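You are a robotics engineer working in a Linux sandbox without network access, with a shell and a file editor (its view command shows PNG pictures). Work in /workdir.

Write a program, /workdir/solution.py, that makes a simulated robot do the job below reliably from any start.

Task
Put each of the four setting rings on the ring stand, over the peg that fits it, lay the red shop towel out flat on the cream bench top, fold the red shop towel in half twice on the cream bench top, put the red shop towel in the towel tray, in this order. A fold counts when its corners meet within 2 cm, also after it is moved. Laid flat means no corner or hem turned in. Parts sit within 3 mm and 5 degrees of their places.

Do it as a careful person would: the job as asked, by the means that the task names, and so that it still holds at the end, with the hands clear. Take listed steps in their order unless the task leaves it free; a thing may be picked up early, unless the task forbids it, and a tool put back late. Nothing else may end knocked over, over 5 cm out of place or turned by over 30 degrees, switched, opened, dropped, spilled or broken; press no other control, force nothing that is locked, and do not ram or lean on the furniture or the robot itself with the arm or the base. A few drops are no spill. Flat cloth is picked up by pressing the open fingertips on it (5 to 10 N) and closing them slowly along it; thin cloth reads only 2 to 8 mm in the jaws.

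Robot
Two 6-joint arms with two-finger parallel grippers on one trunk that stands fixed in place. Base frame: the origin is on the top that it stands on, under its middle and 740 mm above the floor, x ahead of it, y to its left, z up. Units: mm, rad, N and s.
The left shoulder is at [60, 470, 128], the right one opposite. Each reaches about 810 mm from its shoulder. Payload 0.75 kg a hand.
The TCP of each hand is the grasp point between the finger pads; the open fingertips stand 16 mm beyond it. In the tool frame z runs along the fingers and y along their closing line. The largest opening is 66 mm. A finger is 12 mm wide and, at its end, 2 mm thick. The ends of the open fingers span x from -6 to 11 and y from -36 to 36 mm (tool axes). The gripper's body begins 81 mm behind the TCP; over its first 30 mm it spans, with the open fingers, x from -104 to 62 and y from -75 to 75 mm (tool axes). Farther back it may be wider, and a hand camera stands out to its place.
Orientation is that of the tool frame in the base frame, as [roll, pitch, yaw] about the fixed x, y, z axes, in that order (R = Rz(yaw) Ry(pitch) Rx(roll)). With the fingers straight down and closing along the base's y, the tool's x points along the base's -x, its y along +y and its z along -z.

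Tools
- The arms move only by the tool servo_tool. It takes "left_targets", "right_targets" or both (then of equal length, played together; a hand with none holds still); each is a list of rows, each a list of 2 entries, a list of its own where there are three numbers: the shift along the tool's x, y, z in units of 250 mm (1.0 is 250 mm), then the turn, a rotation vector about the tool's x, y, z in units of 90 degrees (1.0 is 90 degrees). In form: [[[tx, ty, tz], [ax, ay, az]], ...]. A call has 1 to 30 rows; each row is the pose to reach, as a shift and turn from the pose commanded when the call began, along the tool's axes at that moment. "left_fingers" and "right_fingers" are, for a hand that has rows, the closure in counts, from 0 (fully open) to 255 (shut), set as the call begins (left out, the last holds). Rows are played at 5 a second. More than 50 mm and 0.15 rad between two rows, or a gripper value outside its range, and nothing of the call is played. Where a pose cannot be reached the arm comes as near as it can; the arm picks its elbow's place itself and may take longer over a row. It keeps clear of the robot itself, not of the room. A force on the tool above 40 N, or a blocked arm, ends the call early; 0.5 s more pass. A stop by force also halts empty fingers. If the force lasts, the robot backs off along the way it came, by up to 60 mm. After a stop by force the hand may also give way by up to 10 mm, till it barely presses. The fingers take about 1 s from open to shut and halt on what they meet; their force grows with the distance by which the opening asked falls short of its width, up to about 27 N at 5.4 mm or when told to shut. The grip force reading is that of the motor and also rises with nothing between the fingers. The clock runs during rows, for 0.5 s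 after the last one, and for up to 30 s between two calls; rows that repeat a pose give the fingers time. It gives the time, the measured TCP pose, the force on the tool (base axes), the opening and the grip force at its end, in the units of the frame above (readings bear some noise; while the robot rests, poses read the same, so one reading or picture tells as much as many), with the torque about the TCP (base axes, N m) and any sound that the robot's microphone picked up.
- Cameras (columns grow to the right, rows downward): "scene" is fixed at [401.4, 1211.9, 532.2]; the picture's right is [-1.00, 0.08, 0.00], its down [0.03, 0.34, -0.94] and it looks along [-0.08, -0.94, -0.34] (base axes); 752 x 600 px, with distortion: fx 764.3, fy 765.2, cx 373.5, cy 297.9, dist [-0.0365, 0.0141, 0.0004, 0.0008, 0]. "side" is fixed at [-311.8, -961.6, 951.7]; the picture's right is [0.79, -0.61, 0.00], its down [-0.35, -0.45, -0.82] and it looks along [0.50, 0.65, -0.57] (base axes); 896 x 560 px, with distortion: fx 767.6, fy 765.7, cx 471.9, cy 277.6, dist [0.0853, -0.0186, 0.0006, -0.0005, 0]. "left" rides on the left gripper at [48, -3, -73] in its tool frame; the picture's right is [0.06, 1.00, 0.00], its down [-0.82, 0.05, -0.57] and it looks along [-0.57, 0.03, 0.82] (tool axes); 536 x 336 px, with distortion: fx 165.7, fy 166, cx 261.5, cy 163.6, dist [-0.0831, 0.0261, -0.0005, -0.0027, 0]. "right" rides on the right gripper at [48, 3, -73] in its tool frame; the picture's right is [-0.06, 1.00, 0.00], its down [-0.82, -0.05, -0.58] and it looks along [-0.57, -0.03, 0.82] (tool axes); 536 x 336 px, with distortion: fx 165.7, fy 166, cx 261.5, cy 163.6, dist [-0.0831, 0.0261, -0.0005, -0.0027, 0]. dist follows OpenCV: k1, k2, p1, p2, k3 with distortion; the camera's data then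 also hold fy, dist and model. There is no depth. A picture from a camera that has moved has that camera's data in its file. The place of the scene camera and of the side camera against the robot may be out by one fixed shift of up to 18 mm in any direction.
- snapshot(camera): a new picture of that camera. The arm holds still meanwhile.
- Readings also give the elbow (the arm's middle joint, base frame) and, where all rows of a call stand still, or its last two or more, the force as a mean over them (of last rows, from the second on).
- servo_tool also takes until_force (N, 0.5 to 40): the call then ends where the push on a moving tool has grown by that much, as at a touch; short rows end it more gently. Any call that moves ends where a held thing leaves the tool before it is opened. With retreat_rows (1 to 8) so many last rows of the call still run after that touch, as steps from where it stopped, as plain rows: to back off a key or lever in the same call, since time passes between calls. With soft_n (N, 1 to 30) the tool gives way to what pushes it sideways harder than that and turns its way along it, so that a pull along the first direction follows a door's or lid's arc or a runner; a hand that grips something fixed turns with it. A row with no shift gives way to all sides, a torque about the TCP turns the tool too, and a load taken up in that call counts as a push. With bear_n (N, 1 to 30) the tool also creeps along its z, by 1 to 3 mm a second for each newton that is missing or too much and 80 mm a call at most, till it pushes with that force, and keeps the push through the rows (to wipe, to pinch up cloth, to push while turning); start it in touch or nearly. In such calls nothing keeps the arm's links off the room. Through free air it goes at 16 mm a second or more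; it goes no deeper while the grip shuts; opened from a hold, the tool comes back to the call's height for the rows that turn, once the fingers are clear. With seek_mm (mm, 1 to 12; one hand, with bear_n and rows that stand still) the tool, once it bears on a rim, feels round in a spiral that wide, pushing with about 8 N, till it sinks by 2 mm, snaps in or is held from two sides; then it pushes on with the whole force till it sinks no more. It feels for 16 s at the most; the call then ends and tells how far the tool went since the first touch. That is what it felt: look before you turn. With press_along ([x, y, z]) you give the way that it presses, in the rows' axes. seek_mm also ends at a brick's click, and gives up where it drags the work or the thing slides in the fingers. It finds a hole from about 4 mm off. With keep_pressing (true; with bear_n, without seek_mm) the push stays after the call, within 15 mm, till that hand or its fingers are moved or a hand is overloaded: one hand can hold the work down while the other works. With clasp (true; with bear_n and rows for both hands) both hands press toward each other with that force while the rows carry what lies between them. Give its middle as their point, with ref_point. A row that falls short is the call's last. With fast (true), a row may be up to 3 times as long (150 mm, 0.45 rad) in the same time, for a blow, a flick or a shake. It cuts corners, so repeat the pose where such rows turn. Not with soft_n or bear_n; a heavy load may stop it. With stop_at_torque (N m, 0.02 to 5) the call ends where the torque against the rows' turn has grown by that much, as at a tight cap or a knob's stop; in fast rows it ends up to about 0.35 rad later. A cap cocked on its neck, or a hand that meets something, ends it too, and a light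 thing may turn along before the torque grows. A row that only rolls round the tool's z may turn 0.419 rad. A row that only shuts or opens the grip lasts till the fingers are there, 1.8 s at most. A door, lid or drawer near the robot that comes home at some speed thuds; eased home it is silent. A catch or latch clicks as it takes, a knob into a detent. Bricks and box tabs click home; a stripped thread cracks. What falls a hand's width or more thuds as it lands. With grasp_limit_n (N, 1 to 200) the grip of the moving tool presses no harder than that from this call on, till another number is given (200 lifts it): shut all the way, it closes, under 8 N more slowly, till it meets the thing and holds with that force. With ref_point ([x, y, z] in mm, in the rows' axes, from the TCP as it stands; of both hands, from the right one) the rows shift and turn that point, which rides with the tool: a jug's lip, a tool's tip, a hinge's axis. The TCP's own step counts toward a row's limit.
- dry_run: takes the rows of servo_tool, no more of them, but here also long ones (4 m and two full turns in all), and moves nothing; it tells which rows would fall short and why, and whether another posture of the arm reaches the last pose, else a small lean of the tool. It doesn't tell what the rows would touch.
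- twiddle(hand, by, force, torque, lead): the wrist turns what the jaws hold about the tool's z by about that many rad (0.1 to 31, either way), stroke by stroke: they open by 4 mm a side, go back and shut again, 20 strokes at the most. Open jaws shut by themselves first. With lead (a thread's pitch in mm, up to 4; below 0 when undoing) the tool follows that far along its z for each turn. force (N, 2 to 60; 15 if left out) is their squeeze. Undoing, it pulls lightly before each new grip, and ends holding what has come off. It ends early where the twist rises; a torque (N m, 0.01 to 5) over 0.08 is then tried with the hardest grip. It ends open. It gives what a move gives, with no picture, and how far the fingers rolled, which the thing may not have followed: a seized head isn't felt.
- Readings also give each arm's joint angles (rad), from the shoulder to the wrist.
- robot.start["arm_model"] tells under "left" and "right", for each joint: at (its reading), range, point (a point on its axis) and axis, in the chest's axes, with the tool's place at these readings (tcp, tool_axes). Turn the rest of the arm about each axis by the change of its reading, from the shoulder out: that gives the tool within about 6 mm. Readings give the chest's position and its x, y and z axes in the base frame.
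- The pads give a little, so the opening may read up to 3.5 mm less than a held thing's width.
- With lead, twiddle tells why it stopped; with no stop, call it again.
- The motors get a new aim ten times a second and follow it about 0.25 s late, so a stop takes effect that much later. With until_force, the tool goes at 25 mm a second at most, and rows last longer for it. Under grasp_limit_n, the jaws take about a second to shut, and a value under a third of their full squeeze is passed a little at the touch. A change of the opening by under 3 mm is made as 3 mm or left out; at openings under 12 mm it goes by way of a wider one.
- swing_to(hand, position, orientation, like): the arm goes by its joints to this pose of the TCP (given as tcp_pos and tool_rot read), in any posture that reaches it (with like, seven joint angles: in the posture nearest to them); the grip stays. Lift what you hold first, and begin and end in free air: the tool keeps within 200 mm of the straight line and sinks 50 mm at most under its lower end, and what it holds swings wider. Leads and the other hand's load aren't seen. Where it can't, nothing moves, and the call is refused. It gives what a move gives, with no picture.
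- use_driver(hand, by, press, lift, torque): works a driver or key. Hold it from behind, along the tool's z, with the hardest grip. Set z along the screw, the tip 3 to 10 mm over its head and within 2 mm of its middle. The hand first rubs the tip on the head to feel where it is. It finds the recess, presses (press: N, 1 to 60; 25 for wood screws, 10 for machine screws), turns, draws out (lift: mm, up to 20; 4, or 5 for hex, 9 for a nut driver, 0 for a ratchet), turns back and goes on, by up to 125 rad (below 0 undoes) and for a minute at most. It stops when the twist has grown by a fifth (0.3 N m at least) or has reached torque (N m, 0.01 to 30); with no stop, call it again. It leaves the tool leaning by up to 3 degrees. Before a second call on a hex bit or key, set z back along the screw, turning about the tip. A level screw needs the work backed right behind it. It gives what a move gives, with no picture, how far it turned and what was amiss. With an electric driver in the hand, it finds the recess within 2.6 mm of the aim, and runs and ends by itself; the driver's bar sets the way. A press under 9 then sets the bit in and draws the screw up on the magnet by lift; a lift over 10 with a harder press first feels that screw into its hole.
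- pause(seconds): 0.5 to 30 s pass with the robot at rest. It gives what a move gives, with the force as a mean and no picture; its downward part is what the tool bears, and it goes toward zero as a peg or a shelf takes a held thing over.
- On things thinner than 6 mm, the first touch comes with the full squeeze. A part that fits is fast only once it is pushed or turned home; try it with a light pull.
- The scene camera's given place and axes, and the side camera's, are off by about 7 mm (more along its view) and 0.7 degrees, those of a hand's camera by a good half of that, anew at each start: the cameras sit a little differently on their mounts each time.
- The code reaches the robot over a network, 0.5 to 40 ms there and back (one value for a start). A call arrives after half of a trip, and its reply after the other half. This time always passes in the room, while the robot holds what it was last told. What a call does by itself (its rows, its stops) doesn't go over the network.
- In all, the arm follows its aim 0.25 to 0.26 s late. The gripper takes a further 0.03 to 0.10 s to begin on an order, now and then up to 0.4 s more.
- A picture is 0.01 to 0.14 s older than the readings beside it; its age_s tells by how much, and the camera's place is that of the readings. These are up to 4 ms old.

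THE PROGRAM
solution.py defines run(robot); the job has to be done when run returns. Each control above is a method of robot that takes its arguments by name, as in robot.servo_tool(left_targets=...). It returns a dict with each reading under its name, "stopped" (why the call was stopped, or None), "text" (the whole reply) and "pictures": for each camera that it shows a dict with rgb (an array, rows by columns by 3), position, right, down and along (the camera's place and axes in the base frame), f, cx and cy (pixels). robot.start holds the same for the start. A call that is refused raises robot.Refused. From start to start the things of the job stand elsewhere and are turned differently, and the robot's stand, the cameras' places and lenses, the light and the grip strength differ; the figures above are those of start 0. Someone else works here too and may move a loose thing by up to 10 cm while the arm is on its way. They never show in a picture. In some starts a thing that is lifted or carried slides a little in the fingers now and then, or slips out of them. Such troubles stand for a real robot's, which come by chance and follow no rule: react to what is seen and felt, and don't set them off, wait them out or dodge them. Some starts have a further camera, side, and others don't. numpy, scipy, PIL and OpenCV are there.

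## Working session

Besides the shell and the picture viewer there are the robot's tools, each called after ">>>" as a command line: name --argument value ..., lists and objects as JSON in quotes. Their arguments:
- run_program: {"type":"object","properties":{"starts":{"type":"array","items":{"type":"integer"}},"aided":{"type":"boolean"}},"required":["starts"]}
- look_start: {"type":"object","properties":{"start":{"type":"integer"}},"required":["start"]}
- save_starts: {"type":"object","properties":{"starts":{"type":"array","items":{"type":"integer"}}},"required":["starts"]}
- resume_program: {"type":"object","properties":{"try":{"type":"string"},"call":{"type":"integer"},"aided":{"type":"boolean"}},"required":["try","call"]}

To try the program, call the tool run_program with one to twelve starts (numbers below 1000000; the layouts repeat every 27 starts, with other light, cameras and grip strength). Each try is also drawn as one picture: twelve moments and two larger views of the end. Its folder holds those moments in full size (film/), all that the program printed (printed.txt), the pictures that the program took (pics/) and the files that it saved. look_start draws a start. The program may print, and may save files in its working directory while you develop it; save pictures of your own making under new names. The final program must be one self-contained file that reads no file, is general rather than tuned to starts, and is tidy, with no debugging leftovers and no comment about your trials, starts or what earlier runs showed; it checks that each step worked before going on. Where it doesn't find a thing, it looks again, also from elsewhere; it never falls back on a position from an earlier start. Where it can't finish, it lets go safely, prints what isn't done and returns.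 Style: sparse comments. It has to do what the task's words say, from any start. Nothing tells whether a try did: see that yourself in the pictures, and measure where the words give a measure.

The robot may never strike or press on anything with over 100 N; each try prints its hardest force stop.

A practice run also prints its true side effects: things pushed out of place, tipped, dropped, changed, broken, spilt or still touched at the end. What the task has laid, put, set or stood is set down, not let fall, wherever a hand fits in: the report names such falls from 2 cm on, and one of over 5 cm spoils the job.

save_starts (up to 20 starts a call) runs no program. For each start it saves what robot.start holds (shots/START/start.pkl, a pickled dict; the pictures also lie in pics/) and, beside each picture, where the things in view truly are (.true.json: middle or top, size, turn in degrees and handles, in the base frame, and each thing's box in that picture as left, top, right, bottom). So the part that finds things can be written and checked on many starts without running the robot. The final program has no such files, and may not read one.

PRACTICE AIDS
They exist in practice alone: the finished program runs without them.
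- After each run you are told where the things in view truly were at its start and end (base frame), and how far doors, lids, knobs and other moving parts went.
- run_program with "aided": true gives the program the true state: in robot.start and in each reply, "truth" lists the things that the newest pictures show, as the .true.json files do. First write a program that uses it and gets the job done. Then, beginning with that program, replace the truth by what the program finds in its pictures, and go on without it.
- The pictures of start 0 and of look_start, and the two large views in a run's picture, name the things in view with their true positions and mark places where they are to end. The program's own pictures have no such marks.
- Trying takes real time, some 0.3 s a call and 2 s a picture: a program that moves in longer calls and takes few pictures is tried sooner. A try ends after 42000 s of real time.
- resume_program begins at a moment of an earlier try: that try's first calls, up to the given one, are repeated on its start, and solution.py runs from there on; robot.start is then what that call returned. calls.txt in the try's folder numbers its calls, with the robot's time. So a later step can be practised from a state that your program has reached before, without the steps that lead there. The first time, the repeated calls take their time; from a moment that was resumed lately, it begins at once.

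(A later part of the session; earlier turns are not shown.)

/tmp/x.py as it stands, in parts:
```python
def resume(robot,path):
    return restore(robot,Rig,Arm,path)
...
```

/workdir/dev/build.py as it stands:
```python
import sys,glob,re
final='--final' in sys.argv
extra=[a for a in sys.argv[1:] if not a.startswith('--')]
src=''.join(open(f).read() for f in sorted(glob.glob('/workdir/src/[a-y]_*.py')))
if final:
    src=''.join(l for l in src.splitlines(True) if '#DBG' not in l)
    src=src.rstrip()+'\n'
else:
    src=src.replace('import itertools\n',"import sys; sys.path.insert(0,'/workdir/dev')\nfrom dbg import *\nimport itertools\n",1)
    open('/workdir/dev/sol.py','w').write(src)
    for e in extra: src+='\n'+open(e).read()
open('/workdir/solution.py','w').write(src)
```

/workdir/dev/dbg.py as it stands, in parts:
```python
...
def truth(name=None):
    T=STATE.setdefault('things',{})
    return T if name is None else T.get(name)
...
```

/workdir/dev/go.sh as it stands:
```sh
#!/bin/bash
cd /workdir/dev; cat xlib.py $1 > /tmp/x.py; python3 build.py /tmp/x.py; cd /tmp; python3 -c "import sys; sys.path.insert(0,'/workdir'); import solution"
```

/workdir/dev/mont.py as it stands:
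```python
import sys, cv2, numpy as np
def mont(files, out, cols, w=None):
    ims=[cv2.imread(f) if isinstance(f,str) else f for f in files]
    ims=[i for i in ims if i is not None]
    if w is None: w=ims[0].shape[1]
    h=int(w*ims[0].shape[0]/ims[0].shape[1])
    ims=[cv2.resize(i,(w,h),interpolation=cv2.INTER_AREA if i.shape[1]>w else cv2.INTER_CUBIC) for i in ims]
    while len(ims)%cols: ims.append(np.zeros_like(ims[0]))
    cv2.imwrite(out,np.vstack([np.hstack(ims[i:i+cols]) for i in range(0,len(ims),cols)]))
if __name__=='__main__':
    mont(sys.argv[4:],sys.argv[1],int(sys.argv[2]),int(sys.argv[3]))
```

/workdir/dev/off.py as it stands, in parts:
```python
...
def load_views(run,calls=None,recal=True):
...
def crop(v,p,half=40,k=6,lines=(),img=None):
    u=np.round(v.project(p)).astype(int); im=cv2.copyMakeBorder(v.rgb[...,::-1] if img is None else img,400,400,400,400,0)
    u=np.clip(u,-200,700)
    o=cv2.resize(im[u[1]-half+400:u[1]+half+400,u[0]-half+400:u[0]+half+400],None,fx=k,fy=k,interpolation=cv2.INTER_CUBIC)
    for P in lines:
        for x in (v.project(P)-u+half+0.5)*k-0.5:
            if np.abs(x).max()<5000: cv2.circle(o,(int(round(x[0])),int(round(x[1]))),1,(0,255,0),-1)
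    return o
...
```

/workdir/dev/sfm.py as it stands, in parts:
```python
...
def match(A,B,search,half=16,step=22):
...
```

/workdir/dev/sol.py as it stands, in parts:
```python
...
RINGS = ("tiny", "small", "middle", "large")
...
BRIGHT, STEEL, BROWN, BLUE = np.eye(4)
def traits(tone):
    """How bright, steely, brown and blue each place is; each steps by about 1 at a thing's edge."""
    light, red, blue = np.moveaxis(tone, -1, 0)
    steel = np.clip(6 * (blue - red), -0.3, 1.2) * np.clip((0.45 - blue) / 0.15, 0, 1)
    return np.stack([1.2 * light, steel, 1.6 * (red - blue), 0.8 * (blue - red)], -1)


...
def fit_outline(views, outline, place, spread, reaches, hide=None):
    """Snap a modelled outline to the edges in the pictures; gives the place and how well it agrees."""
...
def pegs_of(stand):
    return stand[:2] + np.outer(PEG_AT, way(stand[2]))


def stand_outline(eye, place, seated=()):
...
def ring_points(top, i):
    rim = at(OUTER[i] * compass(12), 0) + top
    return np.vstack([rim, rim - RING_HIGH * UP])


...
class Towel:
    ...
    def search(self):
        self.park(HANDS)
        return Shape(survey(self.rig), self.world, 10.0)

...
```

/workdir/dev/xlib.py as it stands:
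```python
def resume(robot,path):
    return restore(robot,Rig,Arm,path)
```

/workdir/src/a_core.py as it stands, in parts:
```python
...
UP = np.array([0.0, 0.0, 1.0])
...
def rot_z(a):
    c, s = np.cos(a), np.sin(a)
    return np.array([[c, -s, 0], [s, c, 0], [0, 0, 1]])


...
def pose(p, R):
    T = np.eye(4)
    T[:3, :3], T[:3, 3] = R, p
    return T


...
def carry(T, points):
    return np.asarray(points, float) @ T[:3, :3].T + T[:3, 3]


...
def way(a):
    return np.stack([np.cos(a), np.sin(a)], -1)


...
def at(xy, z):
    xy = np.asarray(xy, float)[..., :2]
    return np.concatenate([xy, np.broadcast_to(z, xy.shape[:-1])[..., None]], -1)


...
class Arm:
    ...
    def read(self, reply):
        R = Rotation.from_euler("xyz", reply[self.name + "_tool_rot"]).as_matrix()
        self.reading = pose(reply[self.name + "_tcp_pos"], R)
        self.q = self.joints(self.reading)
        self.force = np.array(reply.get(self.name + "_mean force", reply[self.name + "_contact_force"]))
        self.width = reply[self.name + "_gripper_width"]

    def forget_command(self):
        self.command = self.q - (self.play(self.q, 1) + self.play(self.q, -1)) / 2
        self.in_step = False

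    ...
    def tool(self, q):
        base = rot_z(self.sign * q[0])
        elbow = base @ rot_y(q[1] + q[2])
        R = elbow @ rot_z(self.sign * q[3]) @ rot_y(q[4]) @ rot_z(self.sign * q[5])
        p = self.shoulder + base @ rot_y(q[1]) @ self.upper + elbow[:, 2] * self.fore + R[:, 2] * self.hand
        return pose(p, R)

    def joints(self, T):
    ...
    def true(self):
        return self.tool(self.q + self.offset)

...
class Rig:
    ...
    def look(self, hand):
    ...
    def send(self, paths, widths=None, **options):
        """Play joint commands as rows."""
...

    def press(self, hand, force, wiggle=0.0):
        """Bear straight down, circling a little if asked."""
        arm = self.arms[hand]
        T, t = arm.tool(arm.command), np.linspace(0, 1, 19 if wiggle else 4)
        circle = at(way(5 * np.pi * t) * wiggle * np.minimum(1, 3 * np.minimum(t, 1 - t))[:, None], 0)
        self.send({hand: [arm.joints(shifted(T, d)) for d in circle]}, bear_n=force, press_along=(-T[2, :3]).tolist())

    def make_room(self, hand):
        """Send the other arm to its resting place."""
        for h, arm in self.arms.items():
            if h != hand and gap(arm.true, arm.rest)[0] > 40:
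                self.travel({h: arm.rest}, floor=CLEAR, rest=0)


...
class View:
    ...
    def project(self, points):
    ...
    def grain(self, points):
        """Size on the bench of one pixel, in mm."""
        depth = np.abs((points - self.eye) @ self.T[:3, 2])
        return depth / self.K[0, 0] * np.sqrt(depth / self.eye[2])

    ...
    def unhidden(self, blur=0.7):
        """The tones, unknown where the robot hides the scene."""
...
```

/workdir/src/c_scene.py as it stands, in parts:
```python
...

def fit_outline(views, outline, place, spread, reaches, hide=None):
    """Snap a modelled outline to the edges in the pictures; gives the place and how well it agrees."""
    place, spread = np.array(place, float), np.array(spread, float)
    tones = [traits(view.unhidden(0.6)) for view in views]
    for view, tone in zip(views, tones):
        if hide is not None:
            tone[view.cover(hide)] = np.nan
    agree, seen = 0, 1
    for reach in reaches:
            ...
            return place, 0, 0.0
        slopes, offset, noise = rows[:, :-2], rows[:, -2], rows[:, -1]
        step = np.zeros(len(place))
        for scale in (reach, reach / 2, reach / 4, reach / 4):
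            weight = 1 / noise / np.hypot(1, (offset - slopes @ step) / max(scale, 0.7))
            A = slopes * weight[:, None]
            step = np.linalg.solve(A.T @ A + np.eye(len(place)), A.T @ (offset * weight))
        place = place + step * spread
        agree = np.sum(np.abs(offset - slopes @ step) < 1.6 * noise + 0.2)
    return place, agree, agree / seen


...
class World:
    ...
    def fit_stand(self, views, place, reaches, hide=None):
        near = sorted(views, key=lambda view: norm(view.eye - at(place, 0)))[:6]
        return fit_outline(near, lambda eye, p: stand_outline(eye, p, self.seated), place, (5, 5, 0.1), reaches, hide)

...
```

View /tmp/m.png

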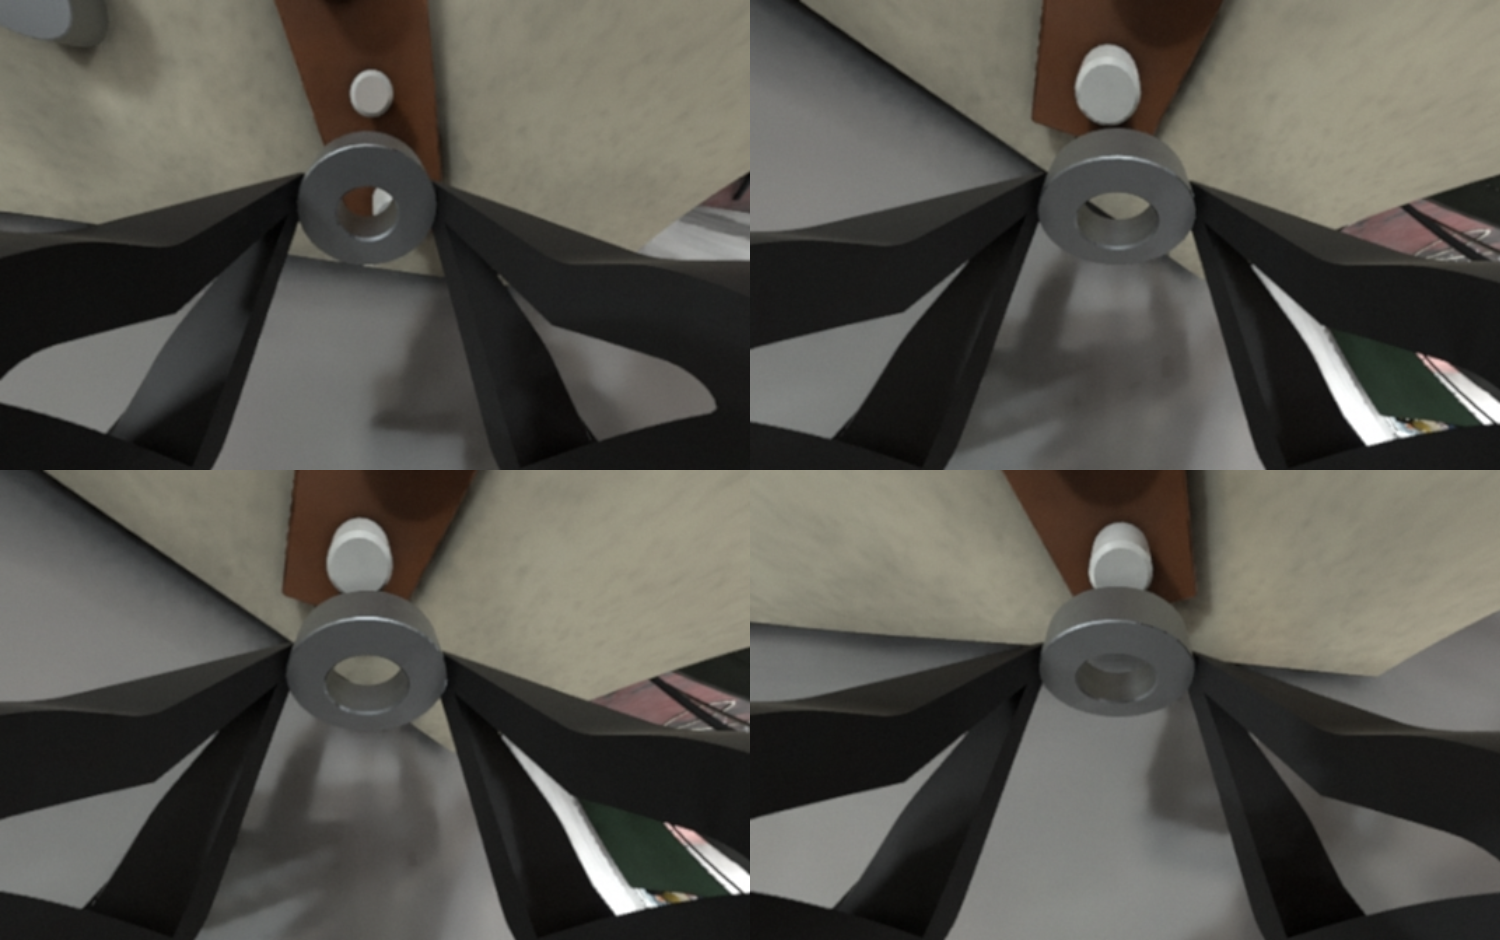

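```bash
cd /workdir/dev; python3 - <<'E'
from off import *
V=load_views('036_start18',calls={165,284,383,144})
ims=[]
for v in V:
    t=v.truth['ring stand']; place=np.array([*t['centre'][:2],np.radians(t['yaw'])])
    tr=traits(v.unhidden(0.6)); print(v.call,v.bench)
    P=stand_outline(v.eye,place,{1,2} if v.call>150 else {1})[0]
    im=np.nan_to_num(np.clip(tr@(BROWN-BRIGHT/4)*100+80,0,255),nan=0).astype(np.uint8); im=cv2.cvtColor(cv2.resize(im,None,fx=1.4,fy=1.4),cv2.COLOR_GRAY2BGR)
    for u in v.project(P)*1.4:
        if np.abs(u).max()<2000: cv2.circle(im,(int(u[0]),int(u[1])),1,(0,255,0),-1)
    ims.append(im)
cv2.imwrite('/tmp/m.png',np.vstack([np.hstack(ims[:2]),np.hstack(ims[2:4])]))
E
```

```text
144 [ 4.85  0.02 -0.12]
165 [ 4.98  0.03 -0.13]
284 [ 4.98  0.03 -0.13]
383 [ 4.92  0.02 -0.13]
```

View /tmp/m.png

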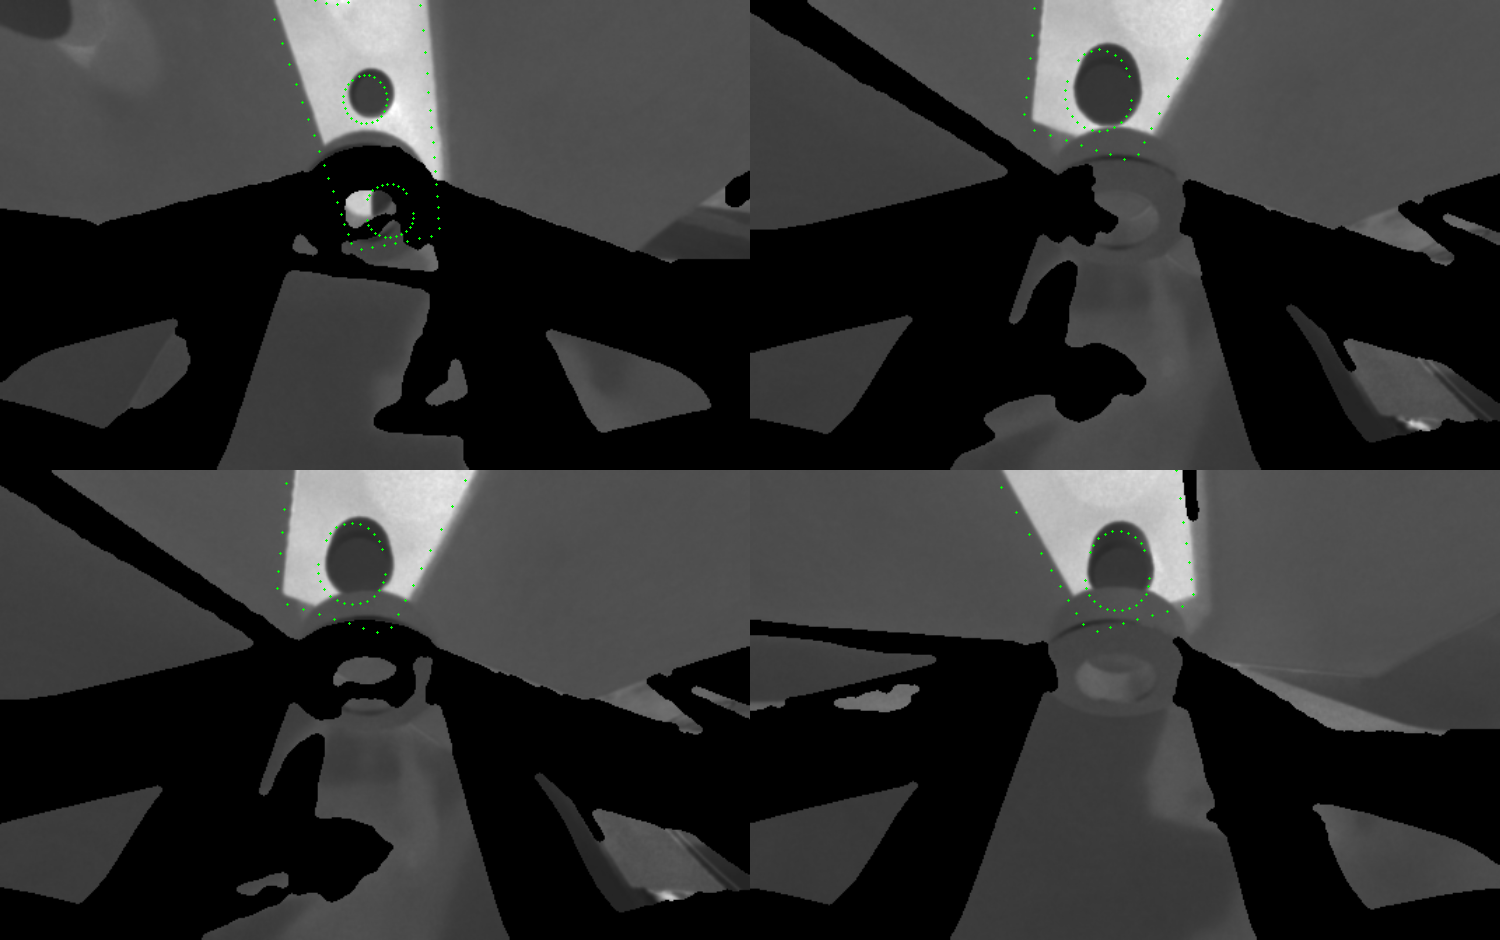

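```bash
cd /workdir/dev; python3 - <<'E'
from off import *
import re
for s in (18,3,7,10,14):
    L=open('/workdir/runs/036_start%d/log.txt'%s).read().splitlines()
    calls={int(re.match(r'\[(\d+)',l).group(1)) for l in L if '  stand [' in l}
    for v in load_views('036_start%d'%s,calls=calls)[:6]:
        t=v.truth['ring stand']; place=np.array([*t['centre'][:2],np.radians(t['yaw'])])
        R=[v.truth[n+' setting ring']['centre'] for n in RINGS]; seated={i for i in range(4) if 20<R[i][2]<50}; held=int(np.argmax([r[2] for r in R]))
        hide=ring_points(carry(v.tool,[0,0,3]),held)
        p3,a3,s3=fit_outline([v],lambda e,p:stand_outline(e,p,seated),place,(5,5,.1),(9,9,4,2,1.5),hide)
        def o(e,p):
            P,N,W=stand_outline(e,p[:3],seated); return P+p[3]*UP,N,W
        p4,a4,s4=fit_outline([v],o,[*place,0],(5,5,.1,4),(9,9,4,2,1.5),hide)
        print(s,v.call,RINGS[held],a3,round(s3,2),'|',a4,round(s4,2),'dz %.1f'%p4[3],'peg shift',pegs_of(p4[:3])[held]-pegs_of(p3)[held],'ring true-est',np.array(R[held])+[0,0,8]-carry(v.tool,[0,0,3]),'peg true-est',pegs_of(place)[held]-pegs_of(p4[:3])[held])
E
```

```text
18 104 small 53 0.93 | 54 0.93 dz -1.5 peg shift [0.17 0.  ] ring true-est [ 2.7  -1.43  2.31] peg true-est [ 3.68 -1.49]
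18 144 middle 40 0.95 | 41 0.95 dz -0.5 peg shift [0.02 0.04] ring true-est [ 2.39 -1.    2.31] peg true-est [ 3.37 -1.96]
18 165 large 9 0.28 | 9 0.27 dz -0.8 peg shift [0.13 0.05] ring true-est [6.54 2.92 2.62] peg true-est [ 4.4  -0.71]
18 263 tiny 78 0.81 | 85 0.86 dz -1.7 peg shift [0.05 0.07] ring true-est [ 3.94 -1.31  0.71] peg true-est [ 3.77 -0.16]
18 284 large 13 0.42 | 23 0.74 dz -2.1 peg shift [0.34 0.16] ring true-est [4.12 0.81 1.88] peg true-est [ 3.74 -0.5 ]
18 383 large 20 0.74 | 23 0.82 dz -1.6 peg shift [0.46 0.03] ring true-est [ 6.76 -0.37 -2.37] peg true-est [ 3.77 -0.74]
3 77 tiny 67 0.99 | 66 0.97 dz 1.0 peg shift [-0.15  0.02] ring true-est [ 1.49  0.66 -1.99] peg true-est [ 0.49 -0.51]
3 104 middle 54 0.98 | 52 0.98 dz 0.7 peg shift [-0.47 -0.1 ] ring true-est [ 4.52  2.79 -1.01] peg true-est [0.73 0.64]
3 133 large 22 0.67 | 24 0.67 dz -1.8 peg shift [ 0.7 -0.3] ring true-est [ 1.77  0.15 -0.5 ] peg true-est [-1.59  0.87]
3 179 small 75 0.83 | 76 0.84 dz 1.3 peg shift [-0.26 -0.04] ring true-est [-1.94  0.69 -5.71] peg true-est [0.46 0.23]
3 403 large 33 0.92 | 34 0.94 dz 0.4 peg shift [-0.17 -0.02] ring true-est [ 1.35  1.49 -1.78] peg true-est [-0.79  0.33]
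7 111 small 65 0.96 | 62 0.93 dz 0.6 peg shift [-0.    0.08] ring true-est [-7.97  6.89 -0.72] peg true-est [-8.99  6.37]
7 173 large 63 0.95 | 63 0.95 dz 0.4 peg shift [0.02 0.01] ring true-est [-9.32  6.42 -0.21] peg true-est [-11.53   5.95]
7 201 tiny 56 0.98 | 54 0.98 dz 0.5 peg shift [-0.    0.05] ring true-est [-6.72  6.27  0.48] peg true-est [-7.46  6.3 ]
10 127 small 64 0.96 | 63 0.95 dz 0.9 peg shift [0.02 0.05] ring true-est [ 1.39  0.71 -3.27] peg true-est [ 2.43 -0.64]
10 166 middle 48 0.94 | 48 0.94 dz 1.1 peg shift [-0.07  0.03] ring true-est [ 3.69 -0.1   1.47] peg true-est [ 2.73 -1.37]
10 213 large 60 0.94 | 60 0.92 dz 1.0 peg shift [-0.06  0.02] ring true-est [ 2.55  0.28 -2.  ] peg true-est [1.47 0.02]
10 234 tiny 68 0.8 | 67 0.8 dz 0.9 peg shift [-0.06  0.02] ring true-est [3.68 0.58 0.29] peg true-est [ 2.61 -0.71]
14 78 tiny 58 0.94 | 59 0.95 dz -0.8 peg shift [0.51 0.05] ring true-est [ 5.67 -0.29 -1.03] peg true-est [ 0.71 -2.28]
14 133 middle 47 0.89 | 47 0.87 dz 0.8 peg shift [-0.06 -0.01] ring true-est [ 2.82 -0.78  2.11] peg true-est [ 1.64 -1.49]
14 182 small 54 0.98 | 54 0.98 dz -0.0 peg shift [0.02 0.  ] ring true-est [ 2.29 -0.98 -0.98] peg true-est [ 0.85 -2.07]
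14 203 large 57 0.97 | 58 0.97 dz 0.3 peg shift [-0.01  0.01] ring true-est [ 3.92 -1.17  2.19] peg true-est [ 1.76 -1.61]
```

```bash
cd /workdir/dev; python3 - <<'E'
from off import *
ims=[]
for v in load_views('036_start18',calls={165,284}):
    t=v.truth['ring stand']; place=np.array([*t['centre'][:2],np.radians(t['yaw'])]); seated={1,2}
    hide=ring_points(carry(v.tool,[0,0,3]),3)
    p3,a3,s3=fit_outline([v],lambda e,p:stand_outline(e,p,seated),place,(5,5,.1),(9,9,4,2,1.5),hide)
    P=stand_outline(v.eye,p3,seated)[0]; print(p3,a3,s3,v.grain(at(pegs_of(p3),20)))
    ims.append(crop(v,at(pegs_of(p3)[3],30),80,5,[P]))
cv2.imwrite('/tmp/m.png',np.hstack(ims))
E
```

```text
[569.68 353.21   0.44] 9 0.28125 [0.05 0.04 0.23 0.56]
[568.62 355.16   0.42] 13 0.41935483870967744 [0.04 0.04 0.23 0.55]
```

View /tmp/m.png

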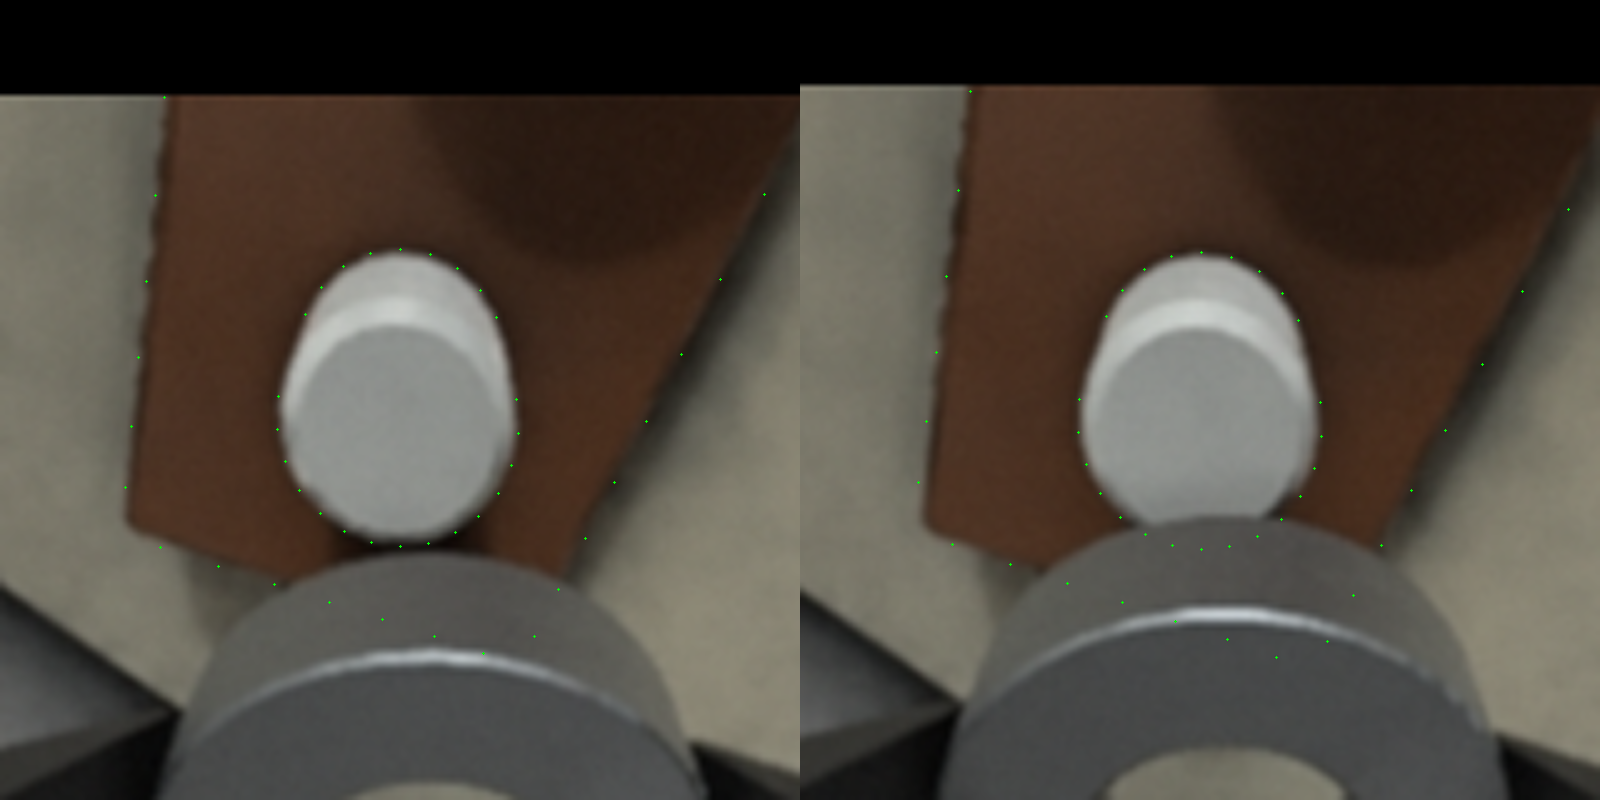

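```bash
cd /workdir && python3 - <<'E'
def sub(f,a,b,n=1):
    s=open(f).read(); assert s.count(a)>=1,(f,a); open(f,'w').write(s.replace(a,b,n))
f='src/a_core.py'
s=open(f).read()
a=s.index('    def press(self'); b=s.index('    def make_room')
s=s[:a]+'''    def press(self, hand, force, rows=4, wiggle=0.0, twist=0.0):
        """Bear straight down, circling and twisting a little if asked."""
        arm = self.arms[hand]
        T, t = arm.tool(arm.command), np.linspace(0, 1, rows)
        circle = way(5 * np.pi * t) * np.minimum(1, 3 * np.minimum(t, 1 - t))[:, None]
        path = [arm.joints(pose(T[:3, 3] + at(wiggle * d, 0), rot_z(twist * d[0]) @ T[:3, :3])) for d in circle]
        self.send({hand: path}, bear_n=force, press_along=(-T[2, :3]).tolist())

'''+s[b:]
open(f,'w').write(s)
f='src/c_scene.py'
sub(f,'def fit_outline(views, outline, place, spread, reaches, hide=None):','def fit_outline(views, outline, place, spread, reaches, hide=None, slack=0.2):')
sub(f,'< 1.6 * noise + 0.2)','< 1.6 * noise + slack)')
sub(f,'''        return fit_outline(near, lambda eye, p: stand_outline(eye, p, self.seated), place, (5, 5, 0.1), reaches, hide)''','''        return fit_outline(near, lambda eye, p: stand_outline(eye, p, self.seated), place, (5, 5, 0.1), reaches, hide, 0.9)''')
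E
cat > dev/x_r2.py <<'E'
def run(robot):
    rig,x=resume(robot,'021_start3/ck_last')
    for a in rig.arms.values(): a.read(robot.start); a.forget_command()
    arm=rig.arms['left']; z0=arm.true[:3,3]; dbg('start',z0,arm.width)
    def st(w):
        rig.look('left'); dbg(w,arm.true[:3,3]-z0,arm.force,truth('middle setting ring'))
    st('begin')
    rig.press('left',7.5,19,1.5,0.15); st('twist')
    rig.press('left',7.5,19,1.5,0.15); st('twist')
E
dev/go.sh x_r2.py
```

```text
(no output)
```

>>> resume_program --try "036_start3" --call 112 --aided true

```text
start 3: the program ran to its end; ended at 177 s after 5 calls; force stops 0; side effects: setting ring middle is still touched; picture: runs/038_start3/film.png
truly, at the start (base frame, mm): ring stand middle [570.0, 260.0, 21.0], turned 19.0 degrees; tiny setting ring middle [351.0, 41.0, 8.0], turned 4.0 degrees; small setting ring middle [543.0, -434.0, 8.0], turned 14.0 degrees; middle setting ring middle [579.0, -7.0, 8.0], turned 16.0 degrees; large setting ring middle [450.0, 118.0, 8.0], turned -154.0 degrees; red shop towel middle [306.0, 360.0, 16.0], its own corners [[279.0, 352.0, 1.0], [255.0, 291.0, 19.0], [257.0, 308.0, 21.0], [370.0, 458.0, 1.0]], 26% lying open; cream bench top top [335.0, 30.0, 0.0], turned -90.0 degrees; towel tray top [320.0, -320.0, 4.0], turned -90.0 degrees; towel tray middle [320.0, -320.0, 15.0], turned -90.0 degrees
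truly, at the end (base frame, mm): ring stand middle [571.0, 259.0, 21.0], turned 19.0 degrees; tiny setting ring middle [483.0, 230.0, 28.0], turned 43.0 degrees; small setting ring middle [470.0, -408.0, 8.0], turned 12.0 degrees; middle setting ring middle [588.0, 265.0, 39.0], turned 64.0 degrees; large setting ring middle [450.0, 118.0, 8.0], turned -154.0 degrees; red shop towel middle [306.0, 360.0, 16.0], its own corners [[279.0, 352.0, 1.0], [255.0, 291.0, 19.0], [257.0, 308.0, 21.0], [370.0, 458.0, 1.0]], 26% lying open; cream bench top top [335.0, 30.0, 0.0], turned -90.0 degrees; towel tray top [320.0, -320.0, 4.0], turned -90.0 degrees; towel tray middle [320.0, -320.0, 15.0], turned -90.0 degrees
```

```bash
cd /workdir && cat $(ls -d runs/* | tail -1)/log.txt | cut -c1-330
```

```text
[200 168s] start [585.   262.75  54.38] 44.90
[201 168s] begin [0. 0. 0.] [-3.6  1.4  8.2] {'name': 'middle setting ring', 'centre': [590.0, 266.0, 44.0], 'size': [46.0, 46.0, 16.0], 'yaw': 72.0, 'tilt': 18, 'foot_top_z': [26.0, 61.0]}
[203 173s] twist [-0.08 -0.26 -2.37] [-1.   1.1  9.4] {'name': 'middle setting ring', 'centre': [590.0, 265.0, 42.0], 'size': [46.0, 46.0, 16.0], 'yaw': 66.0, 'tilt': 12, 'foot_top_z': [28.0, 57.0]}
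[205 177s] twist [-1.21 -0.44 -5.89] [-5.5  0.7 10.7] {'name': 'middle setting ring', 'centre': [588.0, 265.0, 39.0], 'size': [46.0, 46.0, 16.0], 'yaw': 64.0, 'tilt': 7, 'foot_top_z': [27.0, 50.0]}
```

```bash
cd /workdir/dev; python3 build.py; python3 - <<'E'
from off import *
import re
for s in (1,3,4,7,10,13,14,16,18,22):
    L=open('/workdir/runs/036_start%d/log.txt'%s).read().splitlines()
    calls={int(re.match(r'\[(\d+)',l).group(1)) for l in L if '  stand [' in l}
    out=[]
    for v in load_views('036_start%d'%s,calls=calls)[:6]:
        R=[v.truth[n+' setting ring'] for n in RINGS]; held=int(np.argmax([r['centre'][2] for r in R]))
        p=[l for l in L if 'pressed 1.5' in l and 0<int(re.match(r'\[(\d+)',l).group(1))-v.call<8]
        out.append('%s lean %d tilt %s -> %s'%(RINGS[held],round(np.degrees(np.arccos(-v.tool[2,2]))),R[held].get('tilt',0),re.search(r'(\S+?)\s*\] \[',p[0].split('pressed')[1]).group(1) if p else '-'))
    print(s,' | '.join(out))
E
```

```text
1 tiny lean 29 tilt 1 -> -1.49 | small lean 1 tilt 1 -> -2.56 | middle lean 0 tilt 0 -> -2.28 | large lean 1 tilt 0 -> -1.58
3 tiny lean 0 tilt 1 -> 1.29 | middle lean 34 tilt 1 -> 20.1 | large lean 19 tilt 1 -> 17.57 | small lean 1 tilt 3 -> 4.94 | large lean 24 tilt 1 -> 1.01
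4 small lean 0 tilt 1 -> -2.06 | tiny lean 14 tilt 1 -> -0.55 | large lean 1 tilt 1 -> -1.49 | middle lean 0 tilt 0 -> -1.89
7 small lean 1 tilt 1 -> 18.88 | large lean 1 tilt 1 -> 22.77 | tiny lean 0 tilt 0 -> -0.01
10 small lean 1 tilt 3 -> 1.84 | middle lean 0 tilt 0 -> 15.54 | large lean 1 tilt 3 -> 2.71 | tiny lean 0 tilt 1 -> -0.24
13 tiny lean 14 tilt 1 -> 1.32 | small lean 1 tilt 3 -> 2. | middle lean 0 tilt 1 -> 0.29 | large lean 1 tilt 0 -> -0.
14 tiny lean 30 tilt 1 -> 7.67 | middle lean 1 tilt 0 -> 0.65 | small lean 10 tilt 1 -> 0.25 | large lean 4 tilt 1 -> 0.23
16 tiny lean 1 tilt 1 -> 0.53 | small lean 0 tilt 0 -> 0.45 | middle lean 1 tilt 1 -> 0.81 | large lean 0 tilt 1 -> 0.44
18 small lean 1 tilt 0 -> -1.82 | middle lean 1 tilt 1 -> -3.08 | large lean 15 tilt 0 -> - | tiny lean 0 tilt 0 -> -2.81 | large lean 14 tilt 1 -> - | large lean 19 tilt 3 -> -
22 tiny lean 0 tilt 0 -> -2.32 | small lean 14 tilt 1 -> -2.23 | middle lean 1 tilt 1 -> -2.6 | large lean 9 tilt 1 -> -1.24
```

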